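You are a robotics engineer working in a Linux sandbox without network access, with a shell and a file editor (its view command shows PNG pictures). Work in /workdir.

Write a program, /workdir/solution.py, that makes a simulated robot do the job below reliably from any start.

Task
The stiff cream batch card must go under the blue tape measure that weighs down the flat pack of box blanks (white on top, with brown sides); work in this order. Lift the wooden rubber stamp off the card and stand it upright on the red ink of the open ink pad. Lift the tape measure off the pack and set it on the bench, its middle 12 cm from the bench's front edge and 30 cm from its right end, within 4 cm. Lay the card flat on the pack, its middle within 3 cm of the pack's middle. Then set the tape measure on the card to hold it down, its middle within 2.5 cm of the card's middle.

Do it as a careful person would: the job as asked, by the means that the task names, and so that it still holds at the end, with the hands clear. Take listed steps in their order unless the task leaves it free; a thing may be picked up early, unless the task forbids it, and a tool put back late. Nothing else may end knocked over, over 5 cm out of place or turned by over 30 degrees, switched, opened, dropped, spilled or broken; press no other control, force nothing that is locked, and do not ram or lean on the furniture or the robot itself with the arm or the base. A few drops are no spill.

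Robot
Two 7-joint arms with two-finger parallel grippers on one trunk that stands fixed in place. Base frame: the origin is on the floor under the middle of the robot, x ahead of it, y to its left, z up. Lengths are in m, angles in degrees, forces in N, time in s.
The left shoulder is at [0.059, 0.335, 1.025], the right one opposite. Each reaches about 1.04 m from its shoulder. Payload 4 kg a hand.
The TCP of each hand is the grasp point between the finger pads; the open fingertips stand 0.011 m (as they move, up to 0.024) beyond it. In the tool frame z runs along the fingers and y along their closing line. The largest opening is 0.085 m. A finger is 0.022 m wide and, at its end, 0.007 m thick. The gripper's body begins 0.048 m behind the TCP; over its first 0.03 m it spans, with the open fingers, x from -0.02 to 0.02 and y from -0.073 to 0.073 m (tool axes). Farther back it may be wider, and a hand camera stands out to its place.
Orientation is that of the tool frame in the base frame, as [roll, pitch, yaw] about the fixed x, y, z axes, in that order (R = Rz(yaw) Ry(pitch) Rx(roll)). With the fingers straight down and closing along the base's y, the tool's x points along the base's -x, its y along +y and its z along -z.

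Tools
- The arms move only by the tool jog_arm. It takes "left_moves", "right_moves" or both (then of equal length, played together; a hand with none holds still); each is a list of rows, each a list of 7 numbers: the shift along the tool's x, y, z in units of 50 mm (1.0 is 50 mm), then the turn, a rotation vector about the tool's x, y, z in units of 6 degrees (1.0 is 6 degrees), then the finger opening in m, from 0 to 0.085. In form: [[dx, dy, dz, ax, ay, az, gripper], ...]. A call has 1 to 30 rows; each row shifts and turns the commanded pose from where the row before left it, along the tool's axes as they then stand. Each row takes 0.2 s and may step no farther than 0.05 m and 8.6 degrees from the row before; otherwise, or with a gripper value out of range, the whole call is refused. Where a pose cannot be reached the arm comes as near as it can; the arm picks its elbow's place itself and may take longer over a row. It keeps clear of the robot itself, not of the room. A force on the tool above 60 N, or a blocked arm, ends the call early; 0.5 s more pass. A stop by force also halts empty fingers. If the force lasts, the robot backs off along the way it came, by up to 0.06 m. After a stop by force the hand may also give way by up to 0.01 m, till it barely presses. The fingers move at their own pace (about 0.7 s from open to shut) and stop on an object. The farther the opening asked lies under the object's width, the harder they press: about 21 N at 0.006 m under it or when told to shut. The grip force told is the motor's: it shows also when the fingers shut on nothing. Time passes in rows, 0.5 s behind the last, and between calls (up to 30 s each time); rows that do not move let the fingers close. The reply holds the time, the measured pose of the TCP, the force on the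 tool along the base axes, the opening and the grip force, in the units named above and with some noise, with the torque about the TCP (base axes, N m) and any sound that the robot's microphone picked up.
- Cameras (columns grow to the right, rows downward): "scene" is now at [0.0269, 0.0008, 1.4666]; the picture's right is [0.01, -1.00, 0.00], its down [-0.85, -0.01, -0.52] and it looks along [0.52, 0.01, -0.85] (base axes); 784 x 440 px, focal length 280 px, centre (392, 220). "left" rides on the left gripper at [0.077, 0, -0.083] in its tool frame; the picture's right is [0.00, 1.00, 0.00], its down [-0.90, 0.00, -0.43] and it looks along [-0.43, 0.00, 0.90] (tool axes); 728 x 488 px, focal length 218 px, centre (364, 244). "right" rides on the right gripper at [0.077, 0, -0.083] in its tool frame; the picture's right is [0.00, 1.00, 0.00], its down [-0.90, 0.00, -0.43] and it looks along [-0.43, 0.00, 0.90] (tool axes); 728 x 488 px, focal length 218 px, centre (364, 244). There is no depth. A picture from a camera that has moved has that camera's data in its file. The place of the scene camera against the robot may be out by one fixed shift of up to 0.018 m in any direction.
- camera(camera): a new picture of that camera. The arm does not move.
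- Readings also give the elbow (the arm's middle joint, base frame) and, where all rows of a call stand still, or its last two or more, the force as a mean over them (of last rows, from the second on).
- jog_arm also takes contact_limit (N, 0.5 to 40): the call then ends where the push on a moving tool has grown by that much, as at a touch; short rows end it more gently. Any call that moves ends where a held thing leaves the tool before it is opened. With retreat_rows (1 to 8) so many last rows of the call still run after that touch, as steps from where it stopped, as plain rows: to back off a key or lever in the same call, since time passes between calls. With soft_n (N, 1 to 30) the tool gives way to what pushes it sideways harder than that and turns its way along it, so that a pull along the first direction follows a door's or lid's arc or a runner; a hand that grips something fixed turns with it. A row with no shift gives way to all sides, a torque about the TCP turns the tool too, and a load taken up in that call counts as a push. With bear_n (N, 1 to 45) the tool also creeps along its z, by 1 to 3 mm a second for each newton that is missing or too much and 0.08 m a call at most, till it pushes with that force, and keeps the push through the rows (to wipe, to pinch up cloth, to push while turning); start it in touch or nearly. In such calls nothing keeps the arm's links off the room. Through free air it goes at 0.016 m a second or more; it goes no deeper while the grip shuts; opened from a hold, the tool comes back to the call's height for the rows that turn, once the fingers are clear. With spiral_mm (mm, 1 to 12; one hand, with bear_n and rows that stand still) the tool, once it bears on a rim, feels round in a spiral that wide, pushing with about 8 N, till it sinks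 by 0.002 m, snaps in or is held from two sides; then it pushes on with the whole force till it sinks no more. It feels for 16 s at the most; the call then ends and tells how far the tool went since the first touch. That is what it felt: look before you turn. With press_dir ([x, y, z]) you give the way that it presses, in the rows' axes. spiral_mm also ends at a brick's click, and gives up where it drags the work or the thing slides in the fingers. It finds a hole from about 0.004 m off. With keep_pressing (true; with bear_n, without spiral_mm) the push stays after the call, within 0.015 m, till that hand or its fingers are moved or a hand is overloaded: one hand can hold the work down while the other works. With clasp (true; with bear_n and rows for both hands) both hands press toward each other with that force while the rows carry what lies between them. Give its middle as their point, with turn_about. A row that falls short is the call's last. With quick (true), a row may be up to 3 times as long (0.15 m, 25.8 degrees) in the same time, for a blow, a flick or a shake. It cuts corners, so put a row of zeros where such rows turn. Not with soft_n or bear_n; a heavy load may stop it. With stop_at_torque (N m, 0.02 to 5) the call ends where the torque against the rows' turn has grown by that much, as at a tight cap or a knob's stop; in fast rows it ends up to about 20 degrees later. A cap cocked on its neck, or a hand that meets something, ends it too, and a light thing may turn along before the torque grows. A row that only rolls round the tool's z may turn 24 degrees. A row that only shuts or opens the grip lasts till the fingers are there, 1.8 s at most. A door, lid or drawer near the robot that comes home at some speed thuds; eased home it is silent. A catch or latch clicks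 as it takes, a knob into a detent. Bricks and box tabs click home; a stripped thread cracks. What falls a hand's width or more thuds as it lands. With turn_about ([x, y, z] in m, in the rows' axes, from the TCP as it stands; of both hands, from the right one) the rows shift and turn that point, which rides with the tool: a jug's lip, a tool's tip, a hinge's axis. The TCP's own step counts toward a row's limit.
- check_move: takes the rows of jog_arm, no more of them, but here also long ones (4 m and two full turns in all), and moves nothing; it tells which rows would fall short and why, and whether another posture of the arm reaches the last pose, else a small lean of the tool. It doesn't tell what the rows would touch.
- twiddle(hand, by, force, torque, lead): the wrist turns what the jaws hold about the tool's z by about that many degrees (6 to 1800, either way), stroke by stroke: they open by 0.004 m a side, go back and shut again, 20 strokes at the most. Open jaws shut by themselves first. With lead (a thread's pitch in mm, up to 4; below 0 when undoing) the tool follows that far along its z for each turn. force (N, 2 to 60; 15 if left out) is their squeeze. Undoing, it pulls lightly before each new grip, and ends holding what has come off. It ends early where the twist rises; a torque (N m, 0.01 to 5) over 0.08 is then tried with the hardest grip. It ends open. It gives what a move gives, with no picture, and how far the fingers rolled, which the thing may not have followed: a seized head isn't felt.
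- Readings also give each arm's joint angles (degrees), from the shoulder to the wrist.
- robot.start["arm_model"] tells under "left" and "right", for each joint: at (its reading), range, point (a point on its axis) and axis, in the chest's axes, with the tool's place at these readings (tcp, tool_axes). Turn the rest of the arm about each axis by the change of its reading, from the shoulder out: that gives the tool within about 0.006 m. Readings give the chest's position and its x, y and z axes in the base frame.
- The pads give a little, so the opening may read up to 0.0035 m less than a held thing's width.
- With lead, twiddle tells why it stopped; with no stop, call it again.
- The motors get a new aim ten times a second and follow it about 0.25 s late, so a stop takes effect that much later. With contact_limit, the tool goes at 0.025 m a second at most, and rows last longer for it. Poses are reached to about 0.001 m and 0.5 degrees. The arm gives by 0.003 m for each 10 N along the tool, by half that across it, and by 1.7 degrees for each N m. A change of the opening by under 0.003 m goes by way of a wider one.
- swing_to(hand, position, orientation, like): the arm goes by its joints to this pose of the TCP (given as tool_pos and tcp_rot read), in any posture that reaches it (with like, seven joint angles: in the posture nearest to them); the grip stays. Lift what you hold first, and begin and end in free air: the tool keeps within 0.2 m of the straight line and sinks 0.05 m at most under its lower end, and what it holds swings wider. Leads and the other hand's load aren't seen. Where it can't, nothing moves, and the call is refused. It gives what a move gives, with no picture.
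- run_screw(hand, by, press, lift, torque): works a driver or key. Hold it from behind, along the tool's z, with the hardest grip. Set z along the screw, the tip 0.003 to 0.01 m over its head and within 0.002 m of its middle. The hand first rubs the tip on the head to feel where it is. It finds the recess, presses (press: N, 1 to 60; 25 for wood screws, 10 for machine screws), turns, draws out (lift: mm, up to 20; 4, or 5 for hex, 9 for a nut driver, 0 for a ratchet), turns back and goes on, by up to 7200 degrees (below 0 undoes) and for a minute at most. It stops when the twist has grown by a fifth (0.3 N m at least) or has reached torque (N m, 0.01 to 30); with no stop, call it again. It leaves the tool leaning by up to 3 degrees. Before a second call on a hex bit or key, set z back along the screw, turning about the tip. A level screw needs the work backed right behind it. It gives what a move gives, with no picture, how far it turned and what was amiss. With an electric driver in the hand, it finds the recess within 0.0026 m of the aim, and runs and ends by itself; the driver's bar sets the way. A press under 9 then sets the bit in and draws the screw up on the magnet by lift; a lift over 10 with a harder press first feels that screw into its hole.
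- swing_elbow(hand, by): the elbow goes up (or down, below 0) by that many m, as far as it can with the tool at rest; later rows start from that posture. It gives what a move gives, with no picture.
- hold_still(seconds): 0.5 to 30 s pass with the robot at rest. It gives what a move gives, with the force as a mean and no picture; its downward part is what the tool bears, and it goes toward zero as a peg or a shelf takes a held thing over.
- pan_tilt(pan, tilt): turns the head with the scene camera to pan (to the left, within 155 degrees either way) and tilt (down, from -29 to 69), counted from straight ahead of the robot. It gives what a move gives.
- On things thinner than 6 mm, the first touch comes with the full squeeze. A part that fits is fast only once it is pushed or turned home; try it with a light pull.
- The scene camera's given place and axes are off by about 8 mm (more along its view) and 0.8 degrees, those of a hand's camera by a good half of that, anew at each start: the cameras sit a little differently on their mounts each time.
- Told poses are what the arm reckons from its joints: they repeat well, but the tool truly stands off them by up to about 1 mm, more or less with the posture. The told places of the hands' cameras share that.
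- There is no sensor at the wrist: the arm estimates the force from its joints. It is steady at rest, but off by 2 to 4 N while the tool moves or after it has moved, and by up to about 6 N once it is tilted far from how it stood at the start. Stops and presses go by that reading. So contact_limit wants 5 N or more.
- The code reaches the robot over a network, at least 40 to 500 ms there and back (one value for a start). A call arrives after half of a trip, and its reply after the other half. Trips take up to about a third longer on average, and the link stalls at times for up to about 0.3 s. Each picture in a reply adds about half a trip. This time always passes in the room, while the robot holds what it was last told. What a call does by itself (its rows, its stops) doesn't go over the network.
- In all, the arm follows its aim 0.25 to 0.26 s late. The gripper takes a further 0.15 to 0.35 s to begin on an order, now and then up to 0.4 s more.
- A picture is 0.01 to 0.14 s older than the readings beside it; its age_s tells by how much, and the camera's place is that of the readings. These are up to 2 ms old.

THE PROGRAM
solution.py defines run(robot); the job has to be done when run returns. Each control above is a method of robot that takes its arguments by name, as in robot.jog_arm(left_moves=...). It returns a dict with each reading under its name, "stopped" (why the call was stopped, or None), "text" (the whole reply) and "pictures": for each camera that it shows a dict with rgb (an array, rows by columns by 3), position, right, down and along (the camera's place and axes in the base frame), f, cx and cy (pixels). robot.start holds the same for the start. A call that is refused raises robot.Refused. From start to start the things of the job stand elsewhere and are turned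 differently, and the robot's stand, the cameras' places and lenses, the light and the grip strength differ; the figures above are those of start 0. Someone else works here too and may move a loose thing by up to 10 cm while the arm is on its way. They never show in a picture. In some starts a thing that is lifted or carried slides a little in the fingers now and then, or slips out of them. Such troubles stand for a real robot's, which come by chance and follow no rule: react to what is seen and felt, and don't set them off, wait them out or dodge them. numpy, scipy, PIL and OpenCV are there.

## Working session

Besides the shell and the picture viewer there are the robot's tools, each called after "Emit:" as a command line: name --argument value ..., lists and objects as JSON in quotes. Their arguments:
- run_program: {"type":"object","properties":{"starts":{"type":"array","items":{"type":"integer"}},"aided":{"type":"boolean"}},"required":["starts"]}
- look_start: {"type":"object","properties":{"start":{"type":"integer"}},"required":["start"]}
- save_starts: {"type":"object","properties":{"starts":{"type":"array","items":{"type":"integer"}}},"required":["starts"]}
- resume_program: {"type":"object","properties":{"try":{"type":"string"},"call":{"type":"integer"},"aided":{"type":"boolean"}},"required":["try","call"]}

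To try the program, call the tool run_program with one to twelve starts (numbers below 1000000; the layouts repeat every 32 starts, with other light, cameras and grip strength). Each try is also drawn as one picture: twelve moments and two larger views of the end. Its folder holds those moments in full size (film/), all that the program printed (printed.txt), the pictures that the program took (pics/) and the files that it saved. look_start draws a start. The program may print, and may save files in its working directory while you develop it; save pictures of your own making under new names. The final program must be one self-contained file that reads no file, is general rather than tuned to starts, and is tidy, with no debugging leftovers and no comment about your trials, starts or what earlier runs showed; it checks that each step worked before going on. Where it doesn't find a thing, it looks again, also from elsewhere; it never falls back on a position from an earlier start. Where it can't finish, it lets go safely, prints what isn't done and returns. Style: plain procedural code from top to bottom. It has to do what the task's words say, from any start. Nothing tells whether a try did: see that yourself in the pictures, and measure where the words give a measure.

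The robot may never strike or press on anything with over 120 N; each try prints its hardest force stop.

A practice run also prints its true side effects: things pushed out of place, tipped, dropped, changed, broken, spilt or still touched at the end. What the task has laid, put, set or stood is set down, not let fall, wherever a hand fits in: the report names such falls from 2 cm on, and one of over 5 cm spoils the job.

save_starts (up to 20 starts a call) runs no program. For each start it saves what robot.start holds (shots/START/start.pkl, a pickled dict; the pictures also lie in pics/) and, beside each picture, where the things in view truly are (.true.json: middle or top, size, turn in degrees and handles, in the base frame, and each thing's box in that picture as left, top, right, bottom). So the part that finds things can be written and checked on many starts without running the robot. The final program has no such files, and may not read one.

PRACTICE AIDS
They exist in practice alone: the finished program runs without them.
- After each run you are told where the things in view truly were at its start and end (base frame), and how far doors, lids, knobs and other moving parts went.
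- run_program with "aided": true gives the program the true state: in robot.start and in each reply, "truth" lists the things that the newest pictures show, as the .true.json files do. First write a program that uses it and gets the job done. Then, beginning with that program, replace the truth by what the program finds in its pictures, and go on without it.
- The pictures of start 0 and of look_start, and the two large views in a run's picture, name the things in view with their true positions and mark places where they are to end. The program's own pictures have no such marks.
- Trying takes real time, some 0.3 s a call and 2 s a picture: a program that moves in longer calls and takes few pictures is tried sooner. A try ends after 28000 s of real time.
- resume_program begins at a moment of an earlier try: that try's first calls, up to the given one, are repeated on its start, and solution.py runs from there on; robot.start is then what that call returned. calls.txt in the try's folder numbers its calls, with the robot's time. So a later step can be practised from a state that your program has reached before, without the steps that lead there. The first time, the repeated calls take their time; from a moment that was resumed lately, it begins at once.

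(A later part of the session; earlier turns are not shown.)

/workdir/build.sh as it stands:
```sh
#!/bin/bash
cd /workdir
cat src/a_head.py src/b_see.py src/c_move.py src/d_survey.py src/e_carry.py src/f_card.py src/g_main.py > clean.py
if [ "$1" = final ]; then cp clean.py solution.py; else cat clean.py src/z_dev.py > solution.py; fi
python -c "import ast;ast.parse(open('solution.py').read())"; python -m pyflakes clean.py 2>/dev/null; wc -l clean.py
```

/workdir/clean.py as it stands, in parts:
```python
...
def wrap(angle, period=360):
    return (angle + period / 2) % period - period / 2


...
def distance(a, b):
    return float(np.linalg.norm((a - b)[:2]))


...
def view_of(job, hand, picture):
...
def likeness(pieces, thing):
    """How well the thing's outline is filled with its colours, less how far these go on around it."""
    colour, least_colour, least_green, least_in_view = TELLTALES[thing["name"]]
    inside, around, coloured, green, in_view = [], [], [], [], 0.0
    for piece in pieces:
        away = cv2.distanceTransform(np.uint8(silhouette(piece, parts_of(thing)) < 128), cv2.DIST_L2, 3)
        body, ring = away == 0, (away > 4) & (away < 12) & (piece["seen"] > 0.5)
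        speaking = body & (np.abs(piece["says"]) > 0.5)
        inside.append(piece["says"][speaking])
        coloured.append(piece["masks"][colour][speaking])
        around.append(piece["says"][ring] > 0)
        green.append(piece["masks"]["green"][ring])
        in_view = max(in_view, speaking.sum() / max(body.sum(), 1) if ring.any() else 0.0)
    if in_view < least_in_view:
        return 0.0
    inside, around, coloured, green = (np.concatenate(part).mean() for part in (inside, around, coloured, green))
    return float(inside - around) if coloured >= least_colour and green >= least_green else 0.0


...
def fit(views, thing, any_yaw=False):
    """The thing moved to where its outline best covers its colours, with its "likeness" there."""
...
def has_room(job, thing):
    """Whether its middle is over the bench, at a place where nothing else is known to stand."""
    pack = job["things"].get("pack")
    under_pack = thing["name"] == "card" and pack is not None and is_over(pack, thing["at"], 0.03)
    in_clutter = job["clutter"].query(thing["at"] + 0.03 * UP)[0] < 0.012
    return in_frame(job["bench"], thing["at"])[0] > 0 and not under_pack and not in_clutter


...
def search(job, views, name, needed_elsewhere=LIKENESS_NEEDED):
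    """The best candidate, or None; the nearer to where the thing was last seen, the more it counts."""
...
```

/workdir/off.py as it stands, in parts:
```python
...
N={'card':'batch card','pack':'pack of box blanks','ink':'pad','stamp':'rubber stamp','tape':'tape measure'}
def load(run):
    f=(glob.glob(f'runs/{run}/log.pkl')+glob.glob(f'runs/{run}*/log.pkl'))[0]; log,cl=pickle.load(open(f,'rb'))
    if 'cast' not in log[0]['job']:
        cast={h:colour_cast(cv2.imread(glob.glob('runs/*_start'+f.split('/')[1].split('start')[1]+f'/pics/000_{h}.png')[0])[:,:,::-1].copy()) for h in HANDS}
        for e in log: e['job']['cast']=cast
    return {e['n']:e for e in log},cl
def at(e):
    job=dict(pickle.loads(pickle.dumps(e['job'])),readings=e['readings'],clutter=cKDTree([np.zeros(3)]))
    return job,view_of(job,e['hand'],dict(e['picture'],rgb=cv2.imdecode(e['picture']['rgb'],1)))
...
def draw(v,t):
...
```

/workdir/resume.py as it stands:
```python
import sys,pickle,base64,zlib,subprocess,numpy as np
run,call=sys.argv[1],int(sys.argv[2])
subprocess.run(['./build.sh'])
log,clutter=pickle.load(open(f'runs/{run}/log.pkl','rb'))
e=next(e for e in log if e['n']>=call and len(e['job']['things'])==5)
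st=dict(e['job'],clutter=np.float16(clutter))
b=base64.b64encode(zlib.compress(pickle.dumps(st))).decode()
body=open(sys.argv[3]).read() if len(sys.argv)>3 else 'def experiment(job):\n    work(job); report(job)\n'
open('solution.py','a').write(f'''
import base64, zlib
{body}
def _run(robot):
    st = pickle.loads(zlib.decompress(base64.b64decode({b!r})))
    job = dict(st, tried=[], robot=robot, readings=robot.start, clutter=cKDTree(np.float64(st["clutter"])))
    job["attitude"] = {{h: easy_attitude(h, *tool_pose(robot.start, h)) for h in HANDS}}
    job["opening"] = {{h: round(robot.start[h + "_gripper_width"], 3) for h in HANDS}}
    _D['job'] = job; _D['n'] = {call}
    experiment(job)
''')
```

```bash
cd /workdir && grep -n "DROP\|STEP\|truth\|LYING\|NONE\|pick_up\|choose\|touch\|STOPPED" runs/042_start511/trace.txt | sed -n '/DROP/,$p' | cut -d: -f2- | cut -c1-130 | tail -75
```

```text
[185 290s] DROP at [0.66  0.084 0.885]
[191 300s]    truth tape m [0.663 0.079 0.813] yaw -61.0 d [  1  23 -63] tilt 1
[193 303s] STEP set_tape_on_card
[194 303s]    choose left 2.29 [120. -10.   0.] [120. -10.   0.]  [0.662 0.08  0.82 ]
[201 314s]    pick_up True 0.0319
[227 338s]    touch [0.6995 0.2346 0.8613] [-1.0, -2.0, -1.2] 0.0319
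[231 344s]    truth tape m [0.699 0.235 0.854] yaw -60.0 d [  0  -1 -24] tilt 1
[234 352s] STEP set_tape_aside
[236 356s]    choose left 1.69 [120. -40.   0.] [120. -40.   0.]  [0.699 0.235 0.86 ]
[243 366s]    pick_up True 0.0319
[277 394s]    touch [ 0.6684 -0.2504  0.8582] [-1.6, -0.3, 0.1] 0.0325
[283 406s]    truth tape m [ 0.666 -0.235  0.813] yaw -63.0 d [  3   1 -25] tilt 1
[283 406s] STEP set_tape_on_card
[284 406s]    choose right 3.51 [-244.  -50.   -0.] [-120.  -50.    0.]  [ 0.665 -0.234  0.82 ]
[291 417s]    pick_up True 0.0319
[313 433s] DROP at [0.66  0.137 0.885]
[321 449s]    truth tape m [0.587 0.024 0.814] yaw -124.0 d [-75 -89 -65] tilt 103
[321 449s]    truth batch  [0.664 0.252 0.82 ] yaw 28.0 d [-36  17   0] tilt 180
[321 449s]    sight card left NONE
[323 455s] STEP set_tape_on_card
[324 455s]    choose left 2.56 [237. -10.   0.] [240. -10.   0.]  [0.585 0.02  0.82 ]
[326 460s]    sight tape left NONE
[326 460s]    pick_up False 0.0851
[328 465s] STEP set_tape_on_card
[329 465s]    choose left 2.6 [ 59. -10.   0.] [ 90. -10.  -0.]  [0.586 0.022 0.82 ]
[331 469s]    sight tape left NONE
[331 469s]    pick_up False 0.0851
[333 473s] STEP set_tape_on_card
[335 477s]    choose right 2.72 [-121.  -50.    0.] [-120.  -50.    0.]  [0.586 0.022 0.82 ]
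[337 481s]    sight tape right NONE
[337 481s]    pick_up False 0.0851
[341 490s] STEP set_tape_on_card
[342 490s]    choose left 3.01 [ 59. -30.   0.] [ 90. -30.  -0.]  [0.586 0.022 0.82 ]
[344 494s]    sight tape left NONE
[344 494s]    pick_up False 0.0851
[346 499s] STEP set_tape_on_card
[347 499s]    choose left 3.03 [239. -30.   0.] [240. -30.   0.]  [0.586 0.022 0.82 ]
[349 503s]    sight tape left NONE
[349 503s]    pick_up False 0.0851
[351 507s] STEP set_tape_on_card
[352 507s]    choose left 3.53 [149. -10.   0.] [180. -10.   0.]  [0.586 0.022 0.82 ]
[359 519s]    pick_up True 0.0709
[375 530s]    sight card left NONE
[381 535s]    sight card 2 NONE
[383 543s]    touch [0.7004 0.2345 0.8614] [-1.1, 0.3, -0.9] 0.0709
[387 548s]    truth tape m [0.703 0.237 0.854] yaw -91.0 d [  1  -1 -24] tilt 103
[387 548s]    sight card left NONE
[389 552s]    sight card 2 NONE
[391 560s]    sight card 2 NONE
[391 560s]    sight tape 2 NONE
[397 574s]    sight card 2 NONE
[400 584s]    sight card 2 NONE
[403 594s]    sight card 2 NONE
[408 609s]    sight card 2 NONE
[411 619s]    sight card 2 NONE
[411 619s]    sight tape 2 NONE
[414 631s]    sight card 2 NONE
[414 631s]    sight tape 2 NONE
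```

View /workdir/runs/042_start511/film.png

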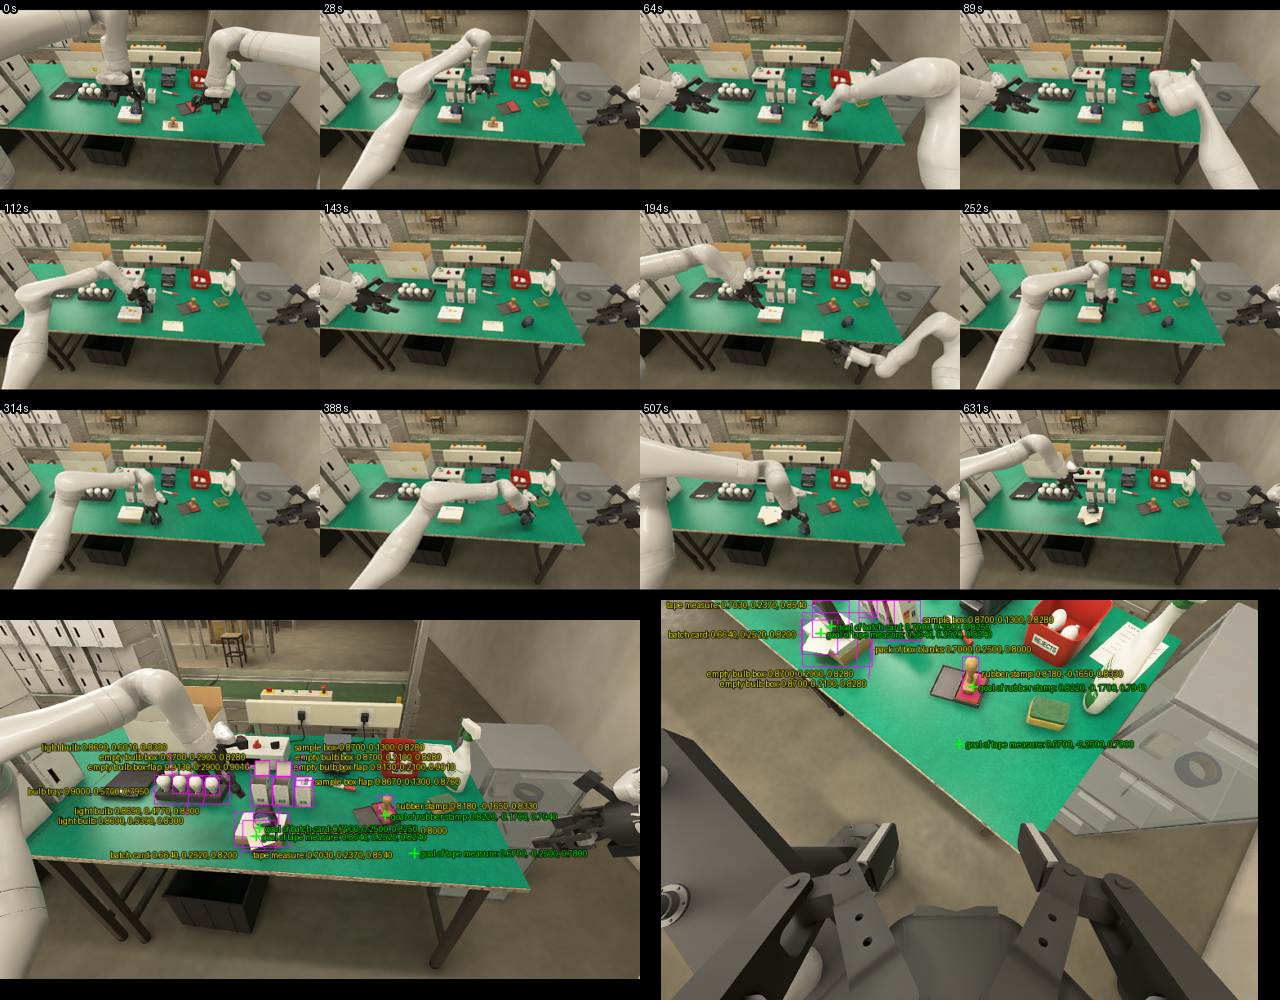

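```bash
cd /workdir && cat > t43.py <<'EOF'
from off import *
log,cl=load('042_start511'); ims=[]
for n in (326,331,337,344,349,387,389,391,400):
    e=log[n]; job,v=at(e); job['clutter']=cKDTree(np.float64(load('040_start511')[1]))
    tr=log[n if n>380 else 321]['truth']['tape measure']
    g={'name':'tape','at':np.array([*tr['centre'][:2],0.78 if n<380 else 0.82]),'yaw':tr['yaw'],'lying':False}
    t=fit([v],g); s=search(job,[v],'tape')
    print(n,np.round((t['at']-g['at'])*1000),round(t['yaw']-g['yaw']),round(t['likeness'],2),has_room(job,t),s and round(s['likeness'],2))
    ims.append(draw(v,t))
cv2.imwrite('view/t40.png',cv2.resize(np.vstack([np.hstack(ims[i:i+3]) for i in range(0,9,3)]),None,fx=0.8,fy=0.8,interpolation=cv2.INTER_AREA))
EOF
python t43.py
```

```text
326 [-2. -2.  0.] 2 0.0 True None
331 [-2. -3.  0.] 3 0.0 True None
337 [-2. -2.  0.] 3 0.0 True None
344 [-2. -2.  0.] 3 0.0 True None
349 [-2. -3.  0.] 3 0.0 True None
387 [ 1. -3.  0.] 4 0.94 True 0.94
389 [ 0. -3.  0.] 6 0.0 True None
391 [ 0. -2.  0.] 3 0.0 True None
400 [ 1. -3.  0.] 2 0.77 True 0.77
```

View /workdir/view/t40.png

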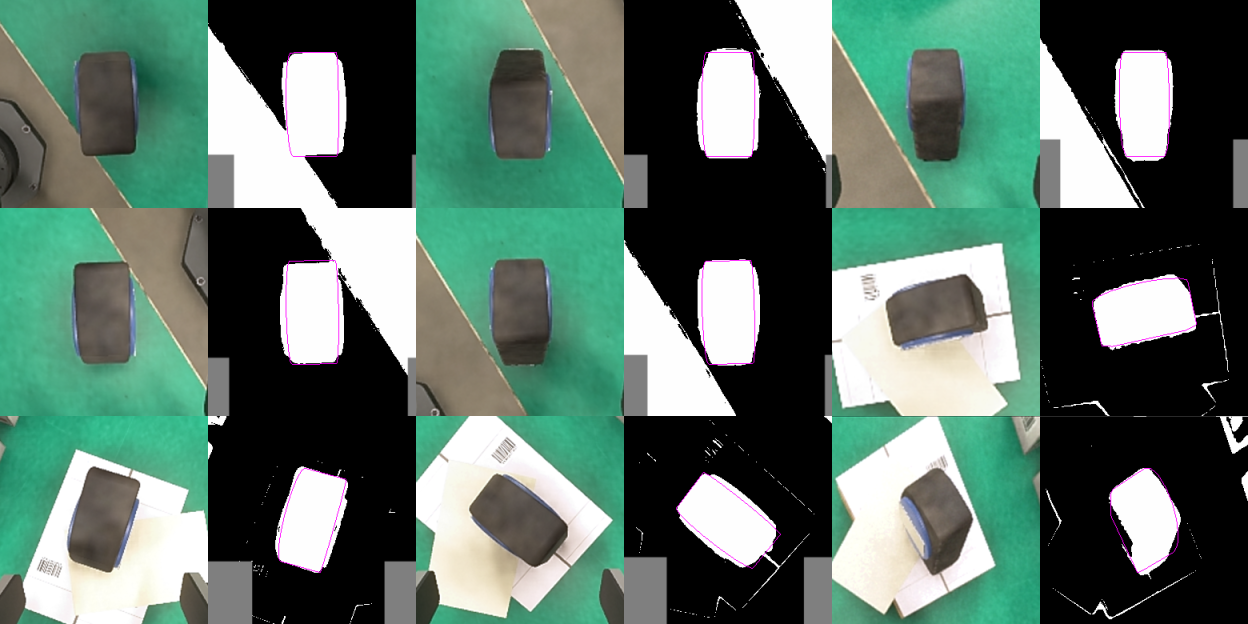

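```bash
cd /workdir && python - <<'EOF'
p='src/b_see.py'; s=open(p).read()
old='''        coloured.append(piece["masks"][colour][speaking])
'''
new='''        shown = np.float32(piece["masks"][colour])
        coloured.append(np.maximum(shown, cv2.blur(shown, (15, 15)))[speaking])        # a rim just outside counts too
'''
assert s.count(old)==1
open(p,'w').write(s.replace(old,new))
EOF
./build.sh && python t43.py && cat > t44.py <<'EOF'
from off import *
import clean, clean_v2
for run in [r.split('/')[1] for r in sorted(glob.glob('runs/0[123]*/trace.txt')) if 'LYING' in open(r).read()]:
    try: log,cl=load(run)
    except Exception as x: print(run,'skip'); continue
    out=[]
    for e in log.values():
        if e['readings'][e['hand']+'_gripper_width']<0.08 or len(e['job']['things'])<5: continue
        for n in ('tape','stamp'):
            tr=e['truth'].get(N[n])
            if not tr or not 70<tr['tilt']<110 or tr['centre'][2]>0.80: continue
            row=[]
            for m in (clean_v2,clean):
                job=dict(pickle.loads(pickle.dumps(e['job'])),readings=e['readings'],clutter=cKDTree(cl))
                job['things'][n]=dict(job['things'][n],lying=False,at=np.array([*tr['centre'][:2],0.78])+[0.03,0.03,0])
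                v=m.view_of(job,e['hand'],dict(e['picture'],rgb=cv2.imdecode(e['picture']['rgb'],1)))
                t=m.search(job,[v],n)
                row.append(t and f"{'L' if t['lying'] else 'U'}{distance(t['at'],np.array(tr['centre']))*1000:.0f}mm/{wrap(t['yaw']-tr['yaw'],180):.0f}/{t['likeness']:.2f}")
            if any(row): out.append(f"{n}{e['n']} {row[0]}>{row[1]}")
    print(run,' | '.join(out[:7]))
EOF
python t44.py; timeout 500 python t42.py 038 037
```

```text
1487 clean.py
326 [-2. -2.  0.] 2 0.66 True 0.7
331 [-2. -3.  0.] 3 0.88 True 0.87
337 [-2. -2.  0.] 3 0.94 True 0.94
344 [-2. -2.  0.] 3 0.71 True 0.71
349 [-2. -3.  0.] 3 0.83 True 0.83
387 [ 1. -3.  0.] 4 0.94 True 0.94
389 [ 0. -3.  0.] 6 0.92 True 0.91
391 [ 0. -2.  0.] 3 0.0 True None
400 [ 1. -3.  0.] 2 0.77 True 0.77
017_start47 
197
tape old found 137 good 123 far 14 lying 0 err mm 3.01 yaw 2.85 L 0.811 L5% 0.58
tape new found 141 good 125 far 16 lying 0 err mm 3.04 yaw 2.67 L 0.841 L5% 0.75
pack old found 118 good 101 far 17 lying 0 err mm 2.63 yaw 0.38 L 0.954 L5% 0.89
pack new found 118 good 101 far 17 lying 0 err mm 2.63 yaw 0.38 L 0.954 L5% 0.89
free old found 97 good 95 far 2 lying 1 err mm 2.64 yaw 2.56 L 0.824 L5% 0.75
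free new found 97 good 95 far 2 lying 1 err mm 2.59 yaw 2.41 L 0.828 L5% 0.76
038_start404 54 tape None [0.019 0.802 0.    4.911]
038_start410 55 tape None [0.025 0.746 0.    7.776]
037_start270 24 free [0.004 0.742 0.    6.548] NoneTraceback (most recent call last):
  File "/workdir/t44.py", line 14, in <module>
    job=dict(pickle.loads(pickle.dumps(e['job'])),readings=e['readings'],clutter=cKDTree(cl))
                                                                                 ~~~~~~~^^^^
  File "scipy/spatial/_ckdtree.pyx", line 556, in scipy.spatial._ckdtree.cKDTree.__init__
ValueError: data must be of shape (n, m), where there are n points of dimension m
```

```bash
cd /workdir && sed -i 's/clutter=cKDTree(cl))/clutter=cKDTree(cl if cl is not None else [np.zeros(3)]))/; s/tr\[.centre.\]\[2\]>0.80/tr["centre"][2]>0.805/' t44.py && python t44.py 2>&1 | cut -c1-420; sed -i 's/^DROPS = .*/DROPS = (0.20, 0.135, 0.06, 0.03, 0.085)/' x7.py && python resume.py 038_start402 $(grep "STEP set_tape_on_card" runs/038_start402/trace.txt | head -1 | sed -E 's/^\[([0-9]+).*/\1/') x7.py; grep "STEP set_tape_on_card" runs/038_start402/trace.txt
```

```text
017_start47 
024_start63 stamp25 L1mm/1/0.86>L1mm/1/0.86 | stamp27 L0mm/0/0.77>L0mm/0/0.77 | stamp29 L0mm/2/0.82>L0mm/2/0.82 | stamp31 L1mm/2/0.82>L0mm/2/0.82 | stamp33 L1mm/1/0.84>L1mm/1/0.84 | stamp35 L1mm/2/0.82>L0mm/2/0.82 | stamp37 L0mm/2/0.82>L0mm/2/0.82
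025_start63 stamp25 L1mm/1/0.86>L1mm/1/0.86 | stamp27 L1mm/0/0.76>L1mm/0/0.77 | stamp30 U4mm/-87/0.71>U4mm/-87/0.71 | stamp69 L2mm/1/0.85>L2mm/1/0.85 | stamp72 L3mm/1/0.76>L3mm/1/0.76 | stamp81 L2mm/0/0.84>L2mm/0/0.84 | stamp83 L2mm/-1/0.84>L2mm/-0/0.85
037_start268 stamp42 L3mm/-1/0.77>L3mm/-1/0.77 | stamp44 L2mm/0/0.78>L2mm/-0/0.78 | stamp47 L1mm/0/0.75>L1mm/-0/0.74 | stamp49 L3mm/2/0.81>L3mm/2/0.82 | stamp54 L1mm/-0/0.79>L1mm/-0/0.79 | stamp57 L1mm/0/0.74>L1mm/1/0.75
1487 clean.py
[150 249s] STEP set_tape_on_card
```

Emit:
resume_program --try "038_start402" --call 150 --aided true

```text
start 402: the program ran to its end; ended at 919 s after 560 calls; force stops 0; side effects: none; picture: runs/043_start402/film.png
truly, at the start (base frame, m): rubber stamp middle [0.59, -0.08, 0.82], turned -90.0 degrees; pad top [0.73, -0.241, 0.794], turned -162.0 degrees; tape measure middle [0.65, 0.16, 0.853], turned -90.0 degrees; checking bench top top [0.64, 0.25, 0.78], turned -90.0 degrees; batch card middle [0.59, -0.08, 0.78], turned -90.0 degrees; pack of box blanks middle [0.65, 0.2, 0.8], turned 0.0 degrees; ink pad middle [0.742, -0.275, 0.788], turned -162.0 degrees; sample box flap middle [0.817, 0.08, 0.876], turned to -0.0 degrees (shut 0.0, open 150.0)
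truly, at the end (base frame, m): rubber stamp middle [0.727, -0.24, 0.833], turned -163.0 degrees; tape measure middle [0.652, 0.194, 0.854], turned -98.0 degrees; checking bench top top [0.64, 0.25, 0.78], turned -90.0 degrees; batch card middle [0.652, 0.191, 0.82], turned -94.0 degrees; pack of box blanks middle [0.65, 0.2, 0.8], turned 0.0 degrees; ink pad middle [0.742, -0.275, 0.788], turned -162.0 degrees; sponge middle [0.83, -0.43, 0.796]; marker pen middle [0.918, -0.05, 0.789], turned -107.0 degrees; sample box flap middle [0.817, 0.08, 0.876], turned to -0.0 degrees (shut 0.0, open 150.0); sample box middle [0.82, 0.08, 0.828], turned -90.0 degrees; spray bottle middle [0.97, -0.5, 0.915], turned -160.0 degrees; light bulb middle [0.819, 0.427, 0.83], turned -70.0 degrees; light bulb middle [0.819, 0.489, 0.83], turned -90.0 degrees; light bulb middle [0.819, 0.551, 0.83], turned -110.0 degrees
truly, parts that move: sample box flap turns from 0 (shut) to 150 (open) degrees: -0 at the start, -0 to -0 on the way, -0 at the end; empty bulb box flap turns from 0 (shut) to 150 (open) degrees: 125 at the start, 125 to 125 on the way, 125 at the end; empty bulb box flap turns from 0 (shut) to 150 (open) degrees: 125 at the start, 125 to 125 on the way, 125 at the end; empty bulb box flap turns from 0 (shut) to 150 (open) degrees: 125 at the start, 125 to 125 on the way, 125 at the end; print button slides from 0 (shut) to 4 (open) mm: -0 at the start, -0 to -0 on the way, -0 at the end; spray bottle trigger turns from 0 (shut) to 20 (open) degrees: -0 at the start, -0 to -0 on the way, -0 at the end; voltage dial turns from 0 (shut) to 120 (open) degrees: 60 at the start, 60 to 60 on the way, 60 at the end
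0.2 2 steps; tape [0.636, 0.186, 0.854] 1 card [0.648, 0.185, 0.82] -90.0
0.135 2 steps; tape [0.648, 0.186, 0.854] 1 card [0.648, 0.185, 0.82] -90.0
0.06 1 steps; tape [0.647, 0.188, 0.854] 1 card [0.648, 0.185, 0.82] -90.0
0.03 1 steps; tape [0.651, 0.191, 0.854] 1 card [0.649, 0.187, 0.82] -92.0
0.085 2 steps; tape [0.652, 0.194, 0.854] 103 card [0.652, 0.191, 0.82] -94.0
12 steps [710 919s] END cpu 77
```

```bash
cd /workdir && ./build.sh final && cmp clean.py solution.py && awk 'length>120' solution.py | wc -l && grep -c "DEV\|pickle\|truth\|open(" solution.py; diff final_v2.py solution.py | grep -c '^[<>]'; cp solution.py final_v3.py
```

```text
1487 clean.py
0
0
34
```

Emit:
run_program --starts '[608,609,610,611,612,613,614,615,616,617,618,619]' --aided false

```text
start 608: the program ran to its end; ended at 522 s after 255 calls; force stops 0; side effects: none; picture: runs/044_start608/film.png
truly, at the start (base frame, m): rubber stamp middle [0.64, -0.03, 0.82], turned -90.0 degrees; pad top [0.755, -0.159, 0.794], turned 7.0 degrees; tape measure middle [0.7, 0.21, 0.853], turned -90.0 degrees; batch card middle [0.64, -0.03, 0.78], turned -90.0 degrees; pack of box blanks middle [0.7, 0.25, 0.8], turned 0.0 degrees; ink pad middle [0.751, -0.123, 0.788], turned 7.0 degrees
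truly, at the end (base frame, m): rubber stamp middle [0.754, -0.157, 0.833], turned -173.0 degrees; pad top [0.755, -0.159, 0.794], turned 7.0 degrees; tape measure middle [0.699, 0.234, 0.854], turned -30.0 degrees; checking bench top top [0.69, 0.3, 0.78], turned -90.0 degrees; batch card middle [0.698, 0.235, 0.82], turned -90.0 degrees; pack of box blanks middle [0.7, 0.25, 0.8], turned 0.0 degrees
truly, parts that move: sample box flap turns from 0 (shut) to 150 (open) degrees: -0 at the start, -0 to -0 on the way, -0 at the end; empty bulb box flap turns from 0 (shut) to 150 (open) degrees: 125 at the start, 125 to 125 on the way, 125 at the end; empty bulb box flap turns from 0 (shut) to 150 (open) degrees: 125 at the start, 125 to 125 on the way, 125 at the end; empty bulb box flap turns from 0 (shut) to 150 (open) degrees: 125 at the start, 125 to 125 on the way, 125 at the end; voltage dial turns from 0 (shut) to 120 (open) degrees: 60 at the start, 60 to 60 on the way, 60 at the end; print button slides from 0 (shut) to 4 (open) mm: -0 at the start, -0 to -0 on the way, -0 at the end
Done.

start 609: the program ran to its end; ended at 342 s after 199 calls; force stops 0; side effects: none; picture: runs/044_start609/film.png
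truly, at the start (base frame, m): rubber stamp middle [0.54, -0.03, 0.82], turned -90.0 degrees; pad top [0.706, -0.119, 0.794], turned -85.0 degrees; tape measure middle [0.6, 0.21, 0.853], turned -90.0 degrees; checking bench top top [0.59, 0.3, 0.78], turned -90.0 degrees; batch card middle [0.54, -0.03, 0.78], turned -90.0 degrees; pack of box blanks middle [0.6, 0.25, 0.8], turned 0.0 degrees; ink pad middle [0.742, -0.116, 0.788], turned -85.0 degrees; sample box flap middle [0.767, 0.13, 0.876], turned to -0.0 degrees (shut 0.0, open 150.0); sponge middle [0.78, -0.38, 0.796]; empty bulb box flap middle [0.813, 0.21, 0.901], turned to 125.0 degrees (shut 0.0, open 150.0); sample box middle [0.77, 0.13, 0.828], turned -90.0 degrees; empty bulb box middle [0.77, 0.21, 0.828], turned -90.0 degrees
truly, at the end (base frame, m): rubber stamp middle [0.707, -0.117, 0.833], turned -85.0 degrees; pad top [0.706, -0.119, 0.794], turned -85.0 degrees; tape measure middle [0.599, 0.236, 0.854], turned -120.0 degrees; checking bench top top [0.59, 0.3, 0.78], turned -90.0 degrees; batch card middle [0.598, 0.235, 0.82], turned -90.0 degrees; pack of box blanks middle [0.6, 0.25, 0.8], turned 0.0 degrees; light bulb middle [0.769, 0.477, 0.83], turned -70.0 degrees; light bulb middle [0.769, 0.539, 0.83], turned -90.0 degrees; empty bulb box flap middle [0.813, 0.29, 0.901], turned to 125.0 degrees (shut 0.0, open 150.0); empty bulb box middle [0.77, 0.29, 0.828], turned -90.0 degrees; sponge middle [0.78, -0.38, 0.796]; light bulb middle [0.769, 0.601, 0.83], turned -110.0 degrees; empty bulb box flap middle [0.813, 0.21, 0.901], turned to 125.0 degrees (shut 0.0, open 150.0)
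truly, parts that move: sample box flap turns from 0 (shut) to 150 (open) degrees: -0 at the start, -0 to -0 on the way, -0 at the end; empty bulb box flap turns from 0 (shut) to 150 (open) degrees: 125 at the start, 125 to 125 on the way, 125 at the end; empty bulb box flap turns from 0 (shut) to 150 (open) degrees: 125 at the start, 125 to 125 on the way, 125 at the end; empty bulb box flap turns from 0 (shut) to 150 (open) degrees: 125 at the start, 125 to 125 on the way, 125 at the end; print button slides from 0 (shut) to 4 (open) mm: -0 at the start, -0 to -0 on the way, -0 at the end; spray bottle trigger turns from 0 (shut) to 20 (open) degrees: -0 at the start, -0 to -0 on the way, -0 at the end
Done.

start 610: the program ran to its end; ended at 349 s after 214 calls; force stops 0; side effects: none; picture: runs/044_start610/film.png
truly, at the start (base frame, m): rubber stamp middle [0.59, 0.02, 0.82], turned -90.0 degrees; pad top [0.856, -0.149, 0.794], turned -71.0 degrees; tape measure middle [0.65, 0.26, 0.853], turned -90.0 degrees; checking bench top top [0.64, 0.35, 0.78], turned -90.0 degrees; batch card middle [0.59, 0.02, 0.78], turned -90.0 degrees; pack of box blanks middle [0.65, 0.3, 0.8], turned 0.0 degrees
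truly, at the end (base frame, m): rubber stamp middle [0.856, -0.149, 0.833], turned -69.0 degrees; pad top [0.856, -0.149, 0.794], turned -71.0 degrees; tape measure middle [0.648, 0.282, 0.854], turned -60.0 degrees; checking bench top top [0.64, 0.35, 0.78], turned -90.0 degrees; batch card middle [0.648, 0.284, 0.82], turned -90.0 degrees; pack of box blanks middle [0.65, 0.3, 0.8], turned 0.0 degrees; light bulb middle [0.819, 0.527, 0.83], turned -70.0 degrees; empty bulb box flap middle [0.863, 0.34, 0.901], turned to 125.0 degrees (shut 0.0, open 150.0); empty bulb box middle [0.82, 0.34, 0.828], turned -90.0 degrees
truly, parts that move: sample box flap turns from 0 (shut) to 150 (open) degrees: -0 at the start, -0 to -0 on the way, -0 at the end; empty bulb box flap turns from 0 (shut) to 150 (open) degrees: 125 at the start, 125 to 125 on the way, 125 at the end; empty bulb box flap turns from 0 (shut) to 150 (open) degrees: 125 at the start, 125 to 125 on the way, 125 at the end; empty bulb box flap turns from 0 (shut) to 150 (open) degrees: 125 at the start, 125 to 125 on the way, 125 at the end; print button slides from 0 (shut) to 4 (open) mm: -0 at the start, -0 to -0 on the way, -0 at the end; voltage dial turns from 0 (shut) to 120 (open) degrees: 60 at the start, 60 to 60 on the way, 60 at the end
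Done.

start 611: the program ran to its end; ended at 342 s after 217 calls; force stops 0; side effects: none; picture: runs/044_start611/film.png
truly, at the start (base frame, m): rubber stamp middle [0.59, -0.03, 0.82], turned -90.0 degrees; pad top [0.808, -0.138, 0.794], turned 156.0 degrees; tape measure middle [0.65, 0.21, 0.853], turned -90.0 degrees; checking bench top top [0.64, 0.3, 0.78], turned -90.0 degrees; batch card middle [0.59, -0.03, 0.78], turned -90.0 degrees; pack of box blanks middle [0.65, 0.25, 0.8], turned 0.0 degrees
truly, at the end (base frame, m): rubber stamp middle [0.81, -0.141, 0.833], turned 156.0 degrees; pad top [0.809, -0.138, 0.794], turned 156.0 degrees; tape measure middle [0.653, 0.232, 0.854], turned -61.0 degrees; checking bench top top [0.64, 0.3, 0.78], turned -90.0 degrees; batch card middle [0.65, 0.234, 0.82], turned -91.0 degrees; pack of box blanks middle [0.65, 0.25, 0.8], turned 0.0 degrees; light bulb middle [0.819, 0.477, 0.83], turned -70.0 degrees; light bulb middle [0.819, 0.539, 0.83], turned -90.0 degrees
truly, parts that move: sample box flap turns from 0 (shut) to 150 (open) degrees: -0 at the start, -0 to -0 on the way, -0 at the end; empty bulb box flap turns from 0 (shut) to 150 (open) degrees: 125 at the start, 125 to 125 on the way, 125 at the end; empty bulb box flap turns from 0 (shut) to 150 (open) degrees: 125 at the start, 125 to 125 on the way, 125 at the end; empty bulb box flap turns from 0 (shut) to 150 (open) degrees: 125 at the start, 125 to 125 on the way, 125 at the end; print button slides from 0 (shut) to 4 (open) mm: -0 at the start, -0 to -0 on the way, -0 at the end; voltage dial turns from 0 (shut) to 120 (open) degrees: 60 at the start, 60 to 60 on the way, 60 at the end; spray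 bottle trigger turns from 0 (shut) to 20 (open) degrees: -0 at the start, -0 to -0 on the way, -0 at the end
Done.

start 612: the program ran to its end; ended at 421 s after 207 calls; force stops 0; side effects: none; picture: runs/044_start612/film.png
truly, at the start (base frame, m): rubber stamp middle [0.54, 0.02, 0.82], turned -90.0 degrees; pad top [0.674, -0.078, 0.794], turned -105.0 degrees; tape measure middle [0.6, 0.26, 0.853], turned -90.0 degrees; checking bench top top [0.59, 0.35, 0.78], turned -90.0 degrees; batch card middle [0.54, 0.02, 0.78], turned -90.0 degrees; pack of box blanks middle [0.6, 0.3, 0.8], turned 0.0 degrees; sample box flap middle [0.767, 0.18, 0.876], turned to -0.0 degrees (shut 0.0, open 150.0); ink pad middle [0.709, -0.087, 0.788], turned -105.0 degrees
truly, at the end (base frame, m): rubber stamp middle [0.671, -0.078, 0.833], turned -105.0 degrees; pad top [0.674, -0.078, 0.794], turned -105.0 degrees; tape measure middle [0.598, 0.286, 0.854], turned -61.0 degrees; checking bench top top [0.59, 0.35, 0.78], turned -90.0 degrees; batch card middle [0.599, 0.285, 0.82], turned -90.0 degrees; pack of box blanks middle [0.6, 0.3, 0.8], turned 0.0 degrees; empty bulb box flap middle [0.813, 0.34, 0.901], turned to 125.0 degrees (shut 0.0, open 150.0); light bulb middle [0.769, 0.527, 0.83], turned -70.0 degrees; empty bulb box middle [0.77, 0.34, 0.828], turned -90.0 degrees; empty bulb box flap middle [0.813, 0.26, 0.901], turned to 125.0 degrees (shut 0.0, open 150.0); light bulb middle [0.769, 0.589, 0.83], turned -90.0 degrees; empty bulb box middle [0.77, 0.26, 0.828], turned -90.0 degrees; sponge middle [0.78, -0.33, 0.796]; sample box flap middle [0.767, 0.18, 0.876], turned to -0.0 degrees (shut 0.0, open 150.0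)
truly, parts that move: sample box flap turns from 0 (shut) to 150 (open) degrees: -0 at the start, -0 to -0 on the way, -0 at the end; empty bulb box flap turns from 0 (shut) to 150 (open) degrees: 125 at the start, 125 to 125 on the way, 125 at the end; empty bulb box flap turns from 0 (shut) to 150 (open) degrees: 125 at the start, 125 to 125 on the way, 125 at the end; empty bulb box flap turns from 0 (shut) to 150 (open) degrees: 125 at the start, 125 to 125 on the way, 125 at the end; print button slides from 0 (shut) to 4 (open) mm: -0 at the start, -0 to -0 on the way, -0 at the end; voltage dial turns from 0 (shut) to 120 (open) degrees: 60 at the start, 60 to 60 on the way, 60 at the end
Done.

start 613: the program ran to its end; ended at 247 s after 137 calls; force stops 0; side effects: card tipped; card on the floor; card was dropped, not set down; batch card was let fall 76 cm into its place; picture: runs/044_start613/film.png
truly, at the start (base frame, m): rubber stamp middle [0.59, -0.03, 0.82], turned -90.0 degrees; pad top [0.733, -0.012, 0.794], turned -104.0 degrees; tape measure middle [0.65, 0.21, 0.853], turned -90.0 degrees; checking bench top top [0.64, 0.3, 0.78], turned -90.0 degrees; batch card middle [0.59, -0.03, 0.78], turned -90.0 degrees; pack of box blanks middle [0.65, 0.25, 0.8], turned 0.0 degrees; sample box flap middle [0.817, 0.13, 0.876], turned to -0.0 degrees (shut 0.0, open 150.0); empty bulb box middle [0.82, 0.29, 0.828], turned -90.0 degrees; empty bulb box flap middle [0.863, 0.29, 0.901], turned to 125.0 degrees (shut 0.0, open 150.0); empty bulb box middle [0.82, 0.21, 0.828], turned -90.0 degrees; empty bulb box flap middle [0.863, 0.21, 0.901], turned to 125.0 degrees (shut 0.0, open 150.0); sample box middle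 [0.82, 0.13, 0.828], turned -90.0 degrees
truly, at the end (base frame, m): rubber stamp middle [0.734, -0.012, 0.833], turned -104.0 degrees; pad top [0.733, -0.012, 0.794], turned -104.0 degrees; tape measure middle [0.617, -0.254, 0.813], turned -60.0 degrees; checking bench top top [0.64, 0.3, 0.78], turned -90.0 degrees; batch card middle [0.436, 0.067, 0.0], turned -71.0 degrees; pack of box blanks middle [0.65, 0.25, 0.8], turned 0.0 degrees; light bulb middle [0.819, 0.477, 0.83], turned -70.0 degrees; light bulb middle [0.819, 0.539, 0.83], turned -90.0 degrees
truly, parts that move: sample box flap turns from 0 (shut) to 150 (open) degrees: -0 at the start, -0 to -0 on the way, -0 at the end; empty bulb box flap turns from 0 (shut) to 150 (open) degrees: 125 at the start, 125 to 125 on the way, 125 at the end; empty bulb box flap turns from 0 (shut) to 150 (open) degrees: 125 at the start, 125 to 125 on the way, 125 at the end; empty bulb box flap turns from 0 (shut) to 150 (open) degrees: 125 at the start, 125 to 125 on the way, 125 at the end; print button slides from 0 (shut) to 4 (open) mm: -0 at the start, -0 to -0 on the way, -0 at the end; voltage dial turns from 0 (shut) to 120 (open) degrees: 60 at the start, 60 to 60 on the way, 60 at the end
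Stopped: cannot see the card
Not done: the card on the pack; the tape measure on the card.

start 614: the program ran to its end; ended at 348 s after 206 calls; force stops 0; side effects: none; picture: runs/044_start614/film.png
truly, at the start (base frame, m): rubber stamp middle [0.59, -0.03, 0.82], turned -90.0 degrees; pad top [0.725, -0.133, 0.794], turned -83.0 degrees; tape measure middle [0.65, 0.21, 0.853], turned -90.0 degrees; checking bench top top [0.64, 0.3, 0.78], turned -90.0 degrees; batch card middle [0.59, -0.03, 0.78], turned -90.0 degrees; pack of box blanks middle [0.65, 0.25, 0.8], turned 0.0 degrees; ink pad middle [0.761, -0.128, 0.788], turned -83.0 degrees; sample box flap middle [0.817, 0.13, 0.876], turned to -0.0 degrees (shut 0.0, open 150.0); empty bulb box flap middle [0.863, 0.21, 0.901], turned to 125.0 degrees (shut 0.0, open 150.0); empty bulb box middle [0.82, 0.21, 0.828], turned -90.0 degrees; empty bulb box flap middle [0.863, 0.29, 0.901], turned to 125.0 degrees (shut 0.0, open 150.0); empty bulb box middle [0.82, 0.29, 0.828], turned -90.0 degrees; sample box middle [0.82, 0.13, 0.828], turned -90.0 degrees
truly, at the end (base frame, m): rubber stamp middle [0.724, -0.132, 0.833], turned -83.0 degrees; pad top [0.725, -0.133, 0.794], turned -83.0 degrees; tape measure middle [0.649, 0.235, 0.854], turned -60.0 degrees; checking bench top top [0.64, 0.3, 0.78], turned -90.0 degrees; batch card middle [0.65, 0.234, 0.82], turned -90.0 degrees; pack of box blanks middle [0.65, 0.25, 0.8], turned 0.0 degrees; light bulb middle [0.819, 0.477, 0.83], turned -70.0 degrees; light bulb middle [0.819, 0.539, 0.83], turned -90.0 degrees
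truly, parts that move: sample box flap turns from 0 (shut) to 150 (open) degrees: -0 at the start, -0 to -0 on the way, -0 at the end; empty bulb box flap turns from 0 (shut) to 150 (open) degrees: 125 at the start, 125 to 125 on the way, 125 at the end; empty bulb box flap turns from 0 (shut) to 150 (open) degrees: 125 at the start, 125 to 125 on the way, 125 at the end; empty bulb box flap turns from 0 (shut) to 150 (open) degrees: 125 at the start, 125 to 125 on the way, 125 at the end; print button slides from 0 (shut) to 4 (open) mm: -0 at the start, -0 to -0 on the way, -0 at the end; voltage dial turns from 0 (shut) to 120 (open) degrees: 60 at the start, 60 to 60 on the way, 60 at the end
Done.

start 615: the program ran to its end; ended at 353 s after 213 calls; force stops 0; side effects: none; picture: runs/044_start615/film.png
truly, at the start (base frame, m): rubber stamp middle [0.64, -0.08, 0.82], turned -90.0 degrees; pad top [0.916, -0.213, 0.794], turned -178.0 degrees; tape measure middle [0.7, 0.16, 0.853], turned -90.0 degrees; batch card middle [0.64, -0.08, 0.78], turned -90.0 degrees; pack of box blanks middle [0.7, 0.2, 0.8], turned 0.0 degrees
truly, at the end (base frame, m): rubber stamp middle [0.921, -0.215, 0.833], turned -176.0 degrees; pad top [0.916, -0.213, 0.794], turned -178.0 degrees; tape measure middle [0.702, 0.182, 0.854], turned -60.0 degrees; checking bench top top [0.69, 0.25, 0.78], turned -90.0 degrees; batch card middle [0.7, 0.185, 0.82], turned -90.0 degrees; pack of box blanks middle [0.7, 0.2, 0.8], turned 0.0 degrees
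truly, parts that move: sample box flap turns from 0 (shut) to 150 (open) degrees: -0 at the start, -0 to -0 on the way, -0 at the end; empty bulb box flap turns from 0 (shut) to 150 (open) degrees: 125 at the start, 125 to 125 on the way, 125 at the end; empty bulb box flap turns from 0 (shut) to 150 (open) degrees: 125 at the start, 125 to 125 on the way, 125 at the end; print button slides from 0 (shut) to 4 (open) mm: -0 at the start, -0 to -0 on the way, -0 at the end; empty bulb box flap turns from 0 (shut) to 150 (open) degrees: 125 at the start, 125 to 125 on the way, 125 at the end; spray bottle trigger turns from 0 (shut) to 20 (open) degrees: -0 at the start, -0 to -0 on the way, -0 at the end; voltage dial turns from 0 (shut) to 120 (open) degrees: 60 at the start, 60 to 60 on the way, 60 at the end
Done.

start 616: the program ran to its end; ended at 337 s after 204 calls; force stops 0; side effects: none; picture: runs/044_start616/film.png
truly, at the start (base frame, m): rubber stamp middle [0.59, -0.08, 0.82], turned -90.0 degrees; pad top [0.779, -0.017, 0.794], turned -178.0 degrees; tape measure middle [0.65, 0.16, 0.853], turned -90.0 degrees; checking bench top top [0.64, 0.25, 0.78], turned -90.0 degrees; batch card middle [0.59, -0.08, 0.78], turned -90.0 degrees; pack of box blanks middle [0.65, 0.2, 0.8], turned 0.0 degrees; sample box flap middle [0.817, 0.08, 0.876], turned to -0.0 degrees (shut 0.0, open 150.0); ink pad middle [0.78, -0.053, 0.788], turned -178.0 degrees; empty bulb box middle [0.82, 0.16, 0.828], turned -90.0 degrees; sample box middle [0.82, 0.08, 0.828], turned -90.0 degrees; empty bulb box flap middle [0.863, 0.16, 0.901], turned to 125.0 degrees (shut 0.0, open 150.0)
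truly, at the end (base frame, m): rubber stamp middle [0.781, -0.018, 0.833], turned -178.0 degrees; pad top [0.779, -0.017, 0.794], turned -178.0 degrees; tape measure middle [0.651, 0.187, 0.854], turned -121.0 degrees; checking bench top top [0.64, 0.25, 0.78], turned -90.0 degrees; batch card middle [0.65, 0.185, 0.82], turned -90.0 degrees; pack of box blanks middle [0.65, 0.2, 0.8], turned 0.0 degrees; light bulb middle [0.819, 0.427, 0.83], turned -70.0 degrees; light bulb middle [0.819, 0.489, 0.83], turned -90.0 degrees; light bulb middle [0.819, 0.551, 0.83], turned -110.0 degrees
truly, parts that move: sample box flap turns from 0 (shut) to 150 (open) degrees: -0 at the start, -0 to -0 on the way, -0 at the end; empty bulb box flap turns from 0 (shut) to 150 (open) degrees: 125 at the start, 125 to 125 on the way, 125 at the end; empty bulb box flap turns from 0 (shut) to 150 (open) degrees: 125 at the start, 125 to 125 on the way, 125 at the end; empty bulb box flap turns from 0 (shut) to 150 (open) degrees: 125 at the start, 125 to 125 on the way, 125 at the end; print button slides from 0 (shut) to 4 (open) mm: -0 at the start, -0 to -0 on the way, -0 at the end; printer lid turns from 0 (shut) to 100 (open) degrees: -0 at the start, -0 to -0 on the way, -0 at the end; voltage dial turns from 0 (shut) to 120 (open) degrees: 60 at the start, 60 to 60 on the way, 60 at the end; spray bottle trigger turns from 0 (shut) to 20 (open) degrees: -0 at the start, -0 to -0 on the way, -0 at the end
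Done.

start 617: the program ran to its end; ended at 355 s after 216 calls; force stops 0; side effects: none; picture: runs/044_start617/film.png
truly, at the start (base frame, m): rubber stamp middle [0.64, -0.08, 0.82], turned -90.0 degrees; pad top [0.884, -0.248, 0.794], turned -50.0 degrees; tape measure middle [0.7, 0.16, 0.853], turned -90.0 degrees; batch card middle [0.64, -0.08, 0.78], turned -90.0 degrees; pack of box blanks middle [0.7, 0.2, 0.8], turned 0.0 degrees
truly, at the end (base frame, m): rubber stamp middle [0.884, -0.249, 0.833], turned -51.0 degrees; pad top [0.884, -0.248, 0.794], turned -50.0 degrees; tape measure middle [0.701, 0.184, 0.854], turned -60.0 degrees; checking bench top top [0.69, 0.25, 0.78], turned -90.0 degrees; batch card middle [0.7, 0.187, 0.82], turned -90.0 degrees; pack of box blanks middle [0.7, 0.2, 0.8], turned 0.0 degrees
truly, parts that move: sample box flap turns from 0 (shut) to 150 (open) degrees: -0 at the start, -0 to -0 on the way, -0 at the end; empty bulb box flap turns from 0 (shut) to 150 (open) degrees: 125 at the start, 125 to 125 on the way, 125 at the end; empty bulb box flap turns from 0 (shut) to 150 (open) degrees: 125 at the start, 125 to 125 on the way, 125 at the end; print button slides from 0 (shut) to 4 (open) mm: -0 at the start, -0 to -0 on the way, -0 at the end; empty bulb box flap turns from 0 (shut) to 150 (open) degrees: 125 at the start, 125 to 125 on the way, 125 at the end; voltage dial turns from 0 (shut) to 120 (open) degrees: 60 at the start, 60 to 60 on the way, 60 at the end
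Done.

start 618: the program ran to its end; ended at 338 s after 205 calls; force stops 0; side effects: none; picture: runs/044_start618/film.png
truly, at the start (base frame, m): rubber stamp middle [0.59, -0.08, 0.82], turned -90.0 degrees; pad top [0.792, -0.28, 0.794], turned -69.0 degrees; tape measure middle [0.65, 0.16, 0.853], turned -90.0 degrees; checking bench top top [0.64, 0.25, 0.78], turned -90.0 degrees; batch card middle [0.59, -0.08, 0.78], turned -90.0 degrees; pack of box blanks middle [0.65, 0.2, 0.8], turned 0.0 degrees
truly, at the end (base frame, m): rubber stamp middle [0.791, -0.278, 0.833], turned -69.0 degrees; pad top [0.792, -0.28, 0.794], turned -69.0 degrees; tape measure middle [0.647, 0.187, 0.854], turned -120.0 degrees; checking bench top top [0.64, 0.25, 0.78], turned -90.0 degrees; batch card middle [0.65, 0.186, 0.82], turned -90.0 degrees; pack of box blanks middle [0.65, 0.2, 0.8], turned 0.0 degrees; light bulb middle [0.819, 0.427, 0.83], turned -70.0 degrees; light bulb middle [0.819, 0.489, 0.83], turned -90.0 degrees; light bulb middle [0.819, 0.551, 0.83], turned -110.0 degrees
truly, parts that move: sample box flap turns from 0 (shut) to 150 (open) degrees: -0 at the start, -0 to -0 on the way, -0 at the end; empty bulb box flap turns from 0 (shut) to 150 (open) degrees: 125 at the start, 125 to 125 on the way, 125 at the end; empty bulb box flap turns from 0 (shut) to 150 (open) degrees: 125 at the start, 125 to 125 on the way, 125 at the end; spray bottle trigger turns from 0 (shut) to 20 (open) degrees: -0 at the start, -0 to -0 on the way, -0 at the end; empty bulb box flap turns from 0 (shut) to 150 (open) degrees: 125 at the start, 125 to 125 on the way, 125 at the end; print button slides from 0 (shut) to 4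 (open) mm: -0 at the start, -0 to -0 on the way, -0 at the end; voltage dial turns from 0 (shut) to 120 (open) degrees: 60 at the start, 60 to 60 on the way, 60 at the end
Done.

start 619: the program ran to its end; ended at 340 s after 219 calls; force stops 0; side effects: none; picture: runs/044_start619/film.png
truly, at the start (base frame, m): rubber stamp middle [0.59, 0.02, 0.82], turned -90.0 degrees; pad top [0.866, -0.106, 0.794], turned 85.0 degrees; tape measure middle [0.65, 0.26, 0.853], turned -90.0 degrees; checking bench top top [0.64, 0.35, 0.78], turned -90.0 degrees; batch card middle [0.59, 0.02, 0.78], turned -90.0 degrees; pack of box blanks middle [0.65, 0.3, 0.8], turned 0.0 degrees; sample box flap middle [0.817, 0.18, 0.876], turned to -0.0 degrees (shut 0.0, open 150.0); empty bulb box middle [0.82, 0.26, 0.828], turned -90.0 degrees; empty bulb box flap middle [0.863, 0.26, 0.901], turned to 125.0 degrees (shut 0.0, open 150.0); sample box middle [0.82, 0.18, 0.828], turned -90.0 degrees; empty bulb box middle [0.82, 0.34, 0.828], turned -90.0 degrees; empty bulb box flap middle [0.863, 0.34, 0.901], turned to 125.0 degrees (shut 0.0, open 150.0)
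truly, at the end (base frame, m): rubber stamp middle [0.871, -0.103, 0.833], turned -95.0 degrees; pad top [0.866, -0.106, 0.794], turned 85.0 degrees; tape measure middle [0.65, 0.283, 0.854], turned -60.0 degrees; checking bench top top [0.64, 0.35, 0.78], turned -90.0 degrees; batch card middle [0.65, 0.285, 0.82], turned -90.0 degrees; pack of box blanks middle [0.65, 0.3, 0.8], turned 0.0 degrees; light bulb middle [0.819, 0.527, 0.83], turned -70.0 degrees; empty bulb box flap middle [0.863, 0.34, 0.901], turned to 125.0 degrees (shut 0.0, open 150.0); empty bulb box middle [0.82, 0.34, 0.828], turned -90.0 degrees
truly, parts that move: sample box flap turns from 0 (shut) to 150 (open) degrees: -0 at the start, -0 to -0 on the way, -0 at the end; empty bulb box flap turns from 0 (shut) to 150 (open) degrees: 125 at the start, 125 to 125 on the way, 125 at the end; empty bulb box flap turns from 0 (shut) to 150 (open) degrees: 125 at the start, 125 to 125 on the way, 125 at the end; empty bulb box flap turns from 0 (shut) to 150 (open) degrees: 125 at the start, 125 to 125 on the way, 125 at the end; print button slides from 0 (shut) to 4 (open) mm: -0 at the start, -0 to -0 on the way, -0 at the end; voltage dial turns from 0 (shut) to 120 (open) degrees: 60 at the start, 60 to 60 on the way, 60 at the end
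Done.
```

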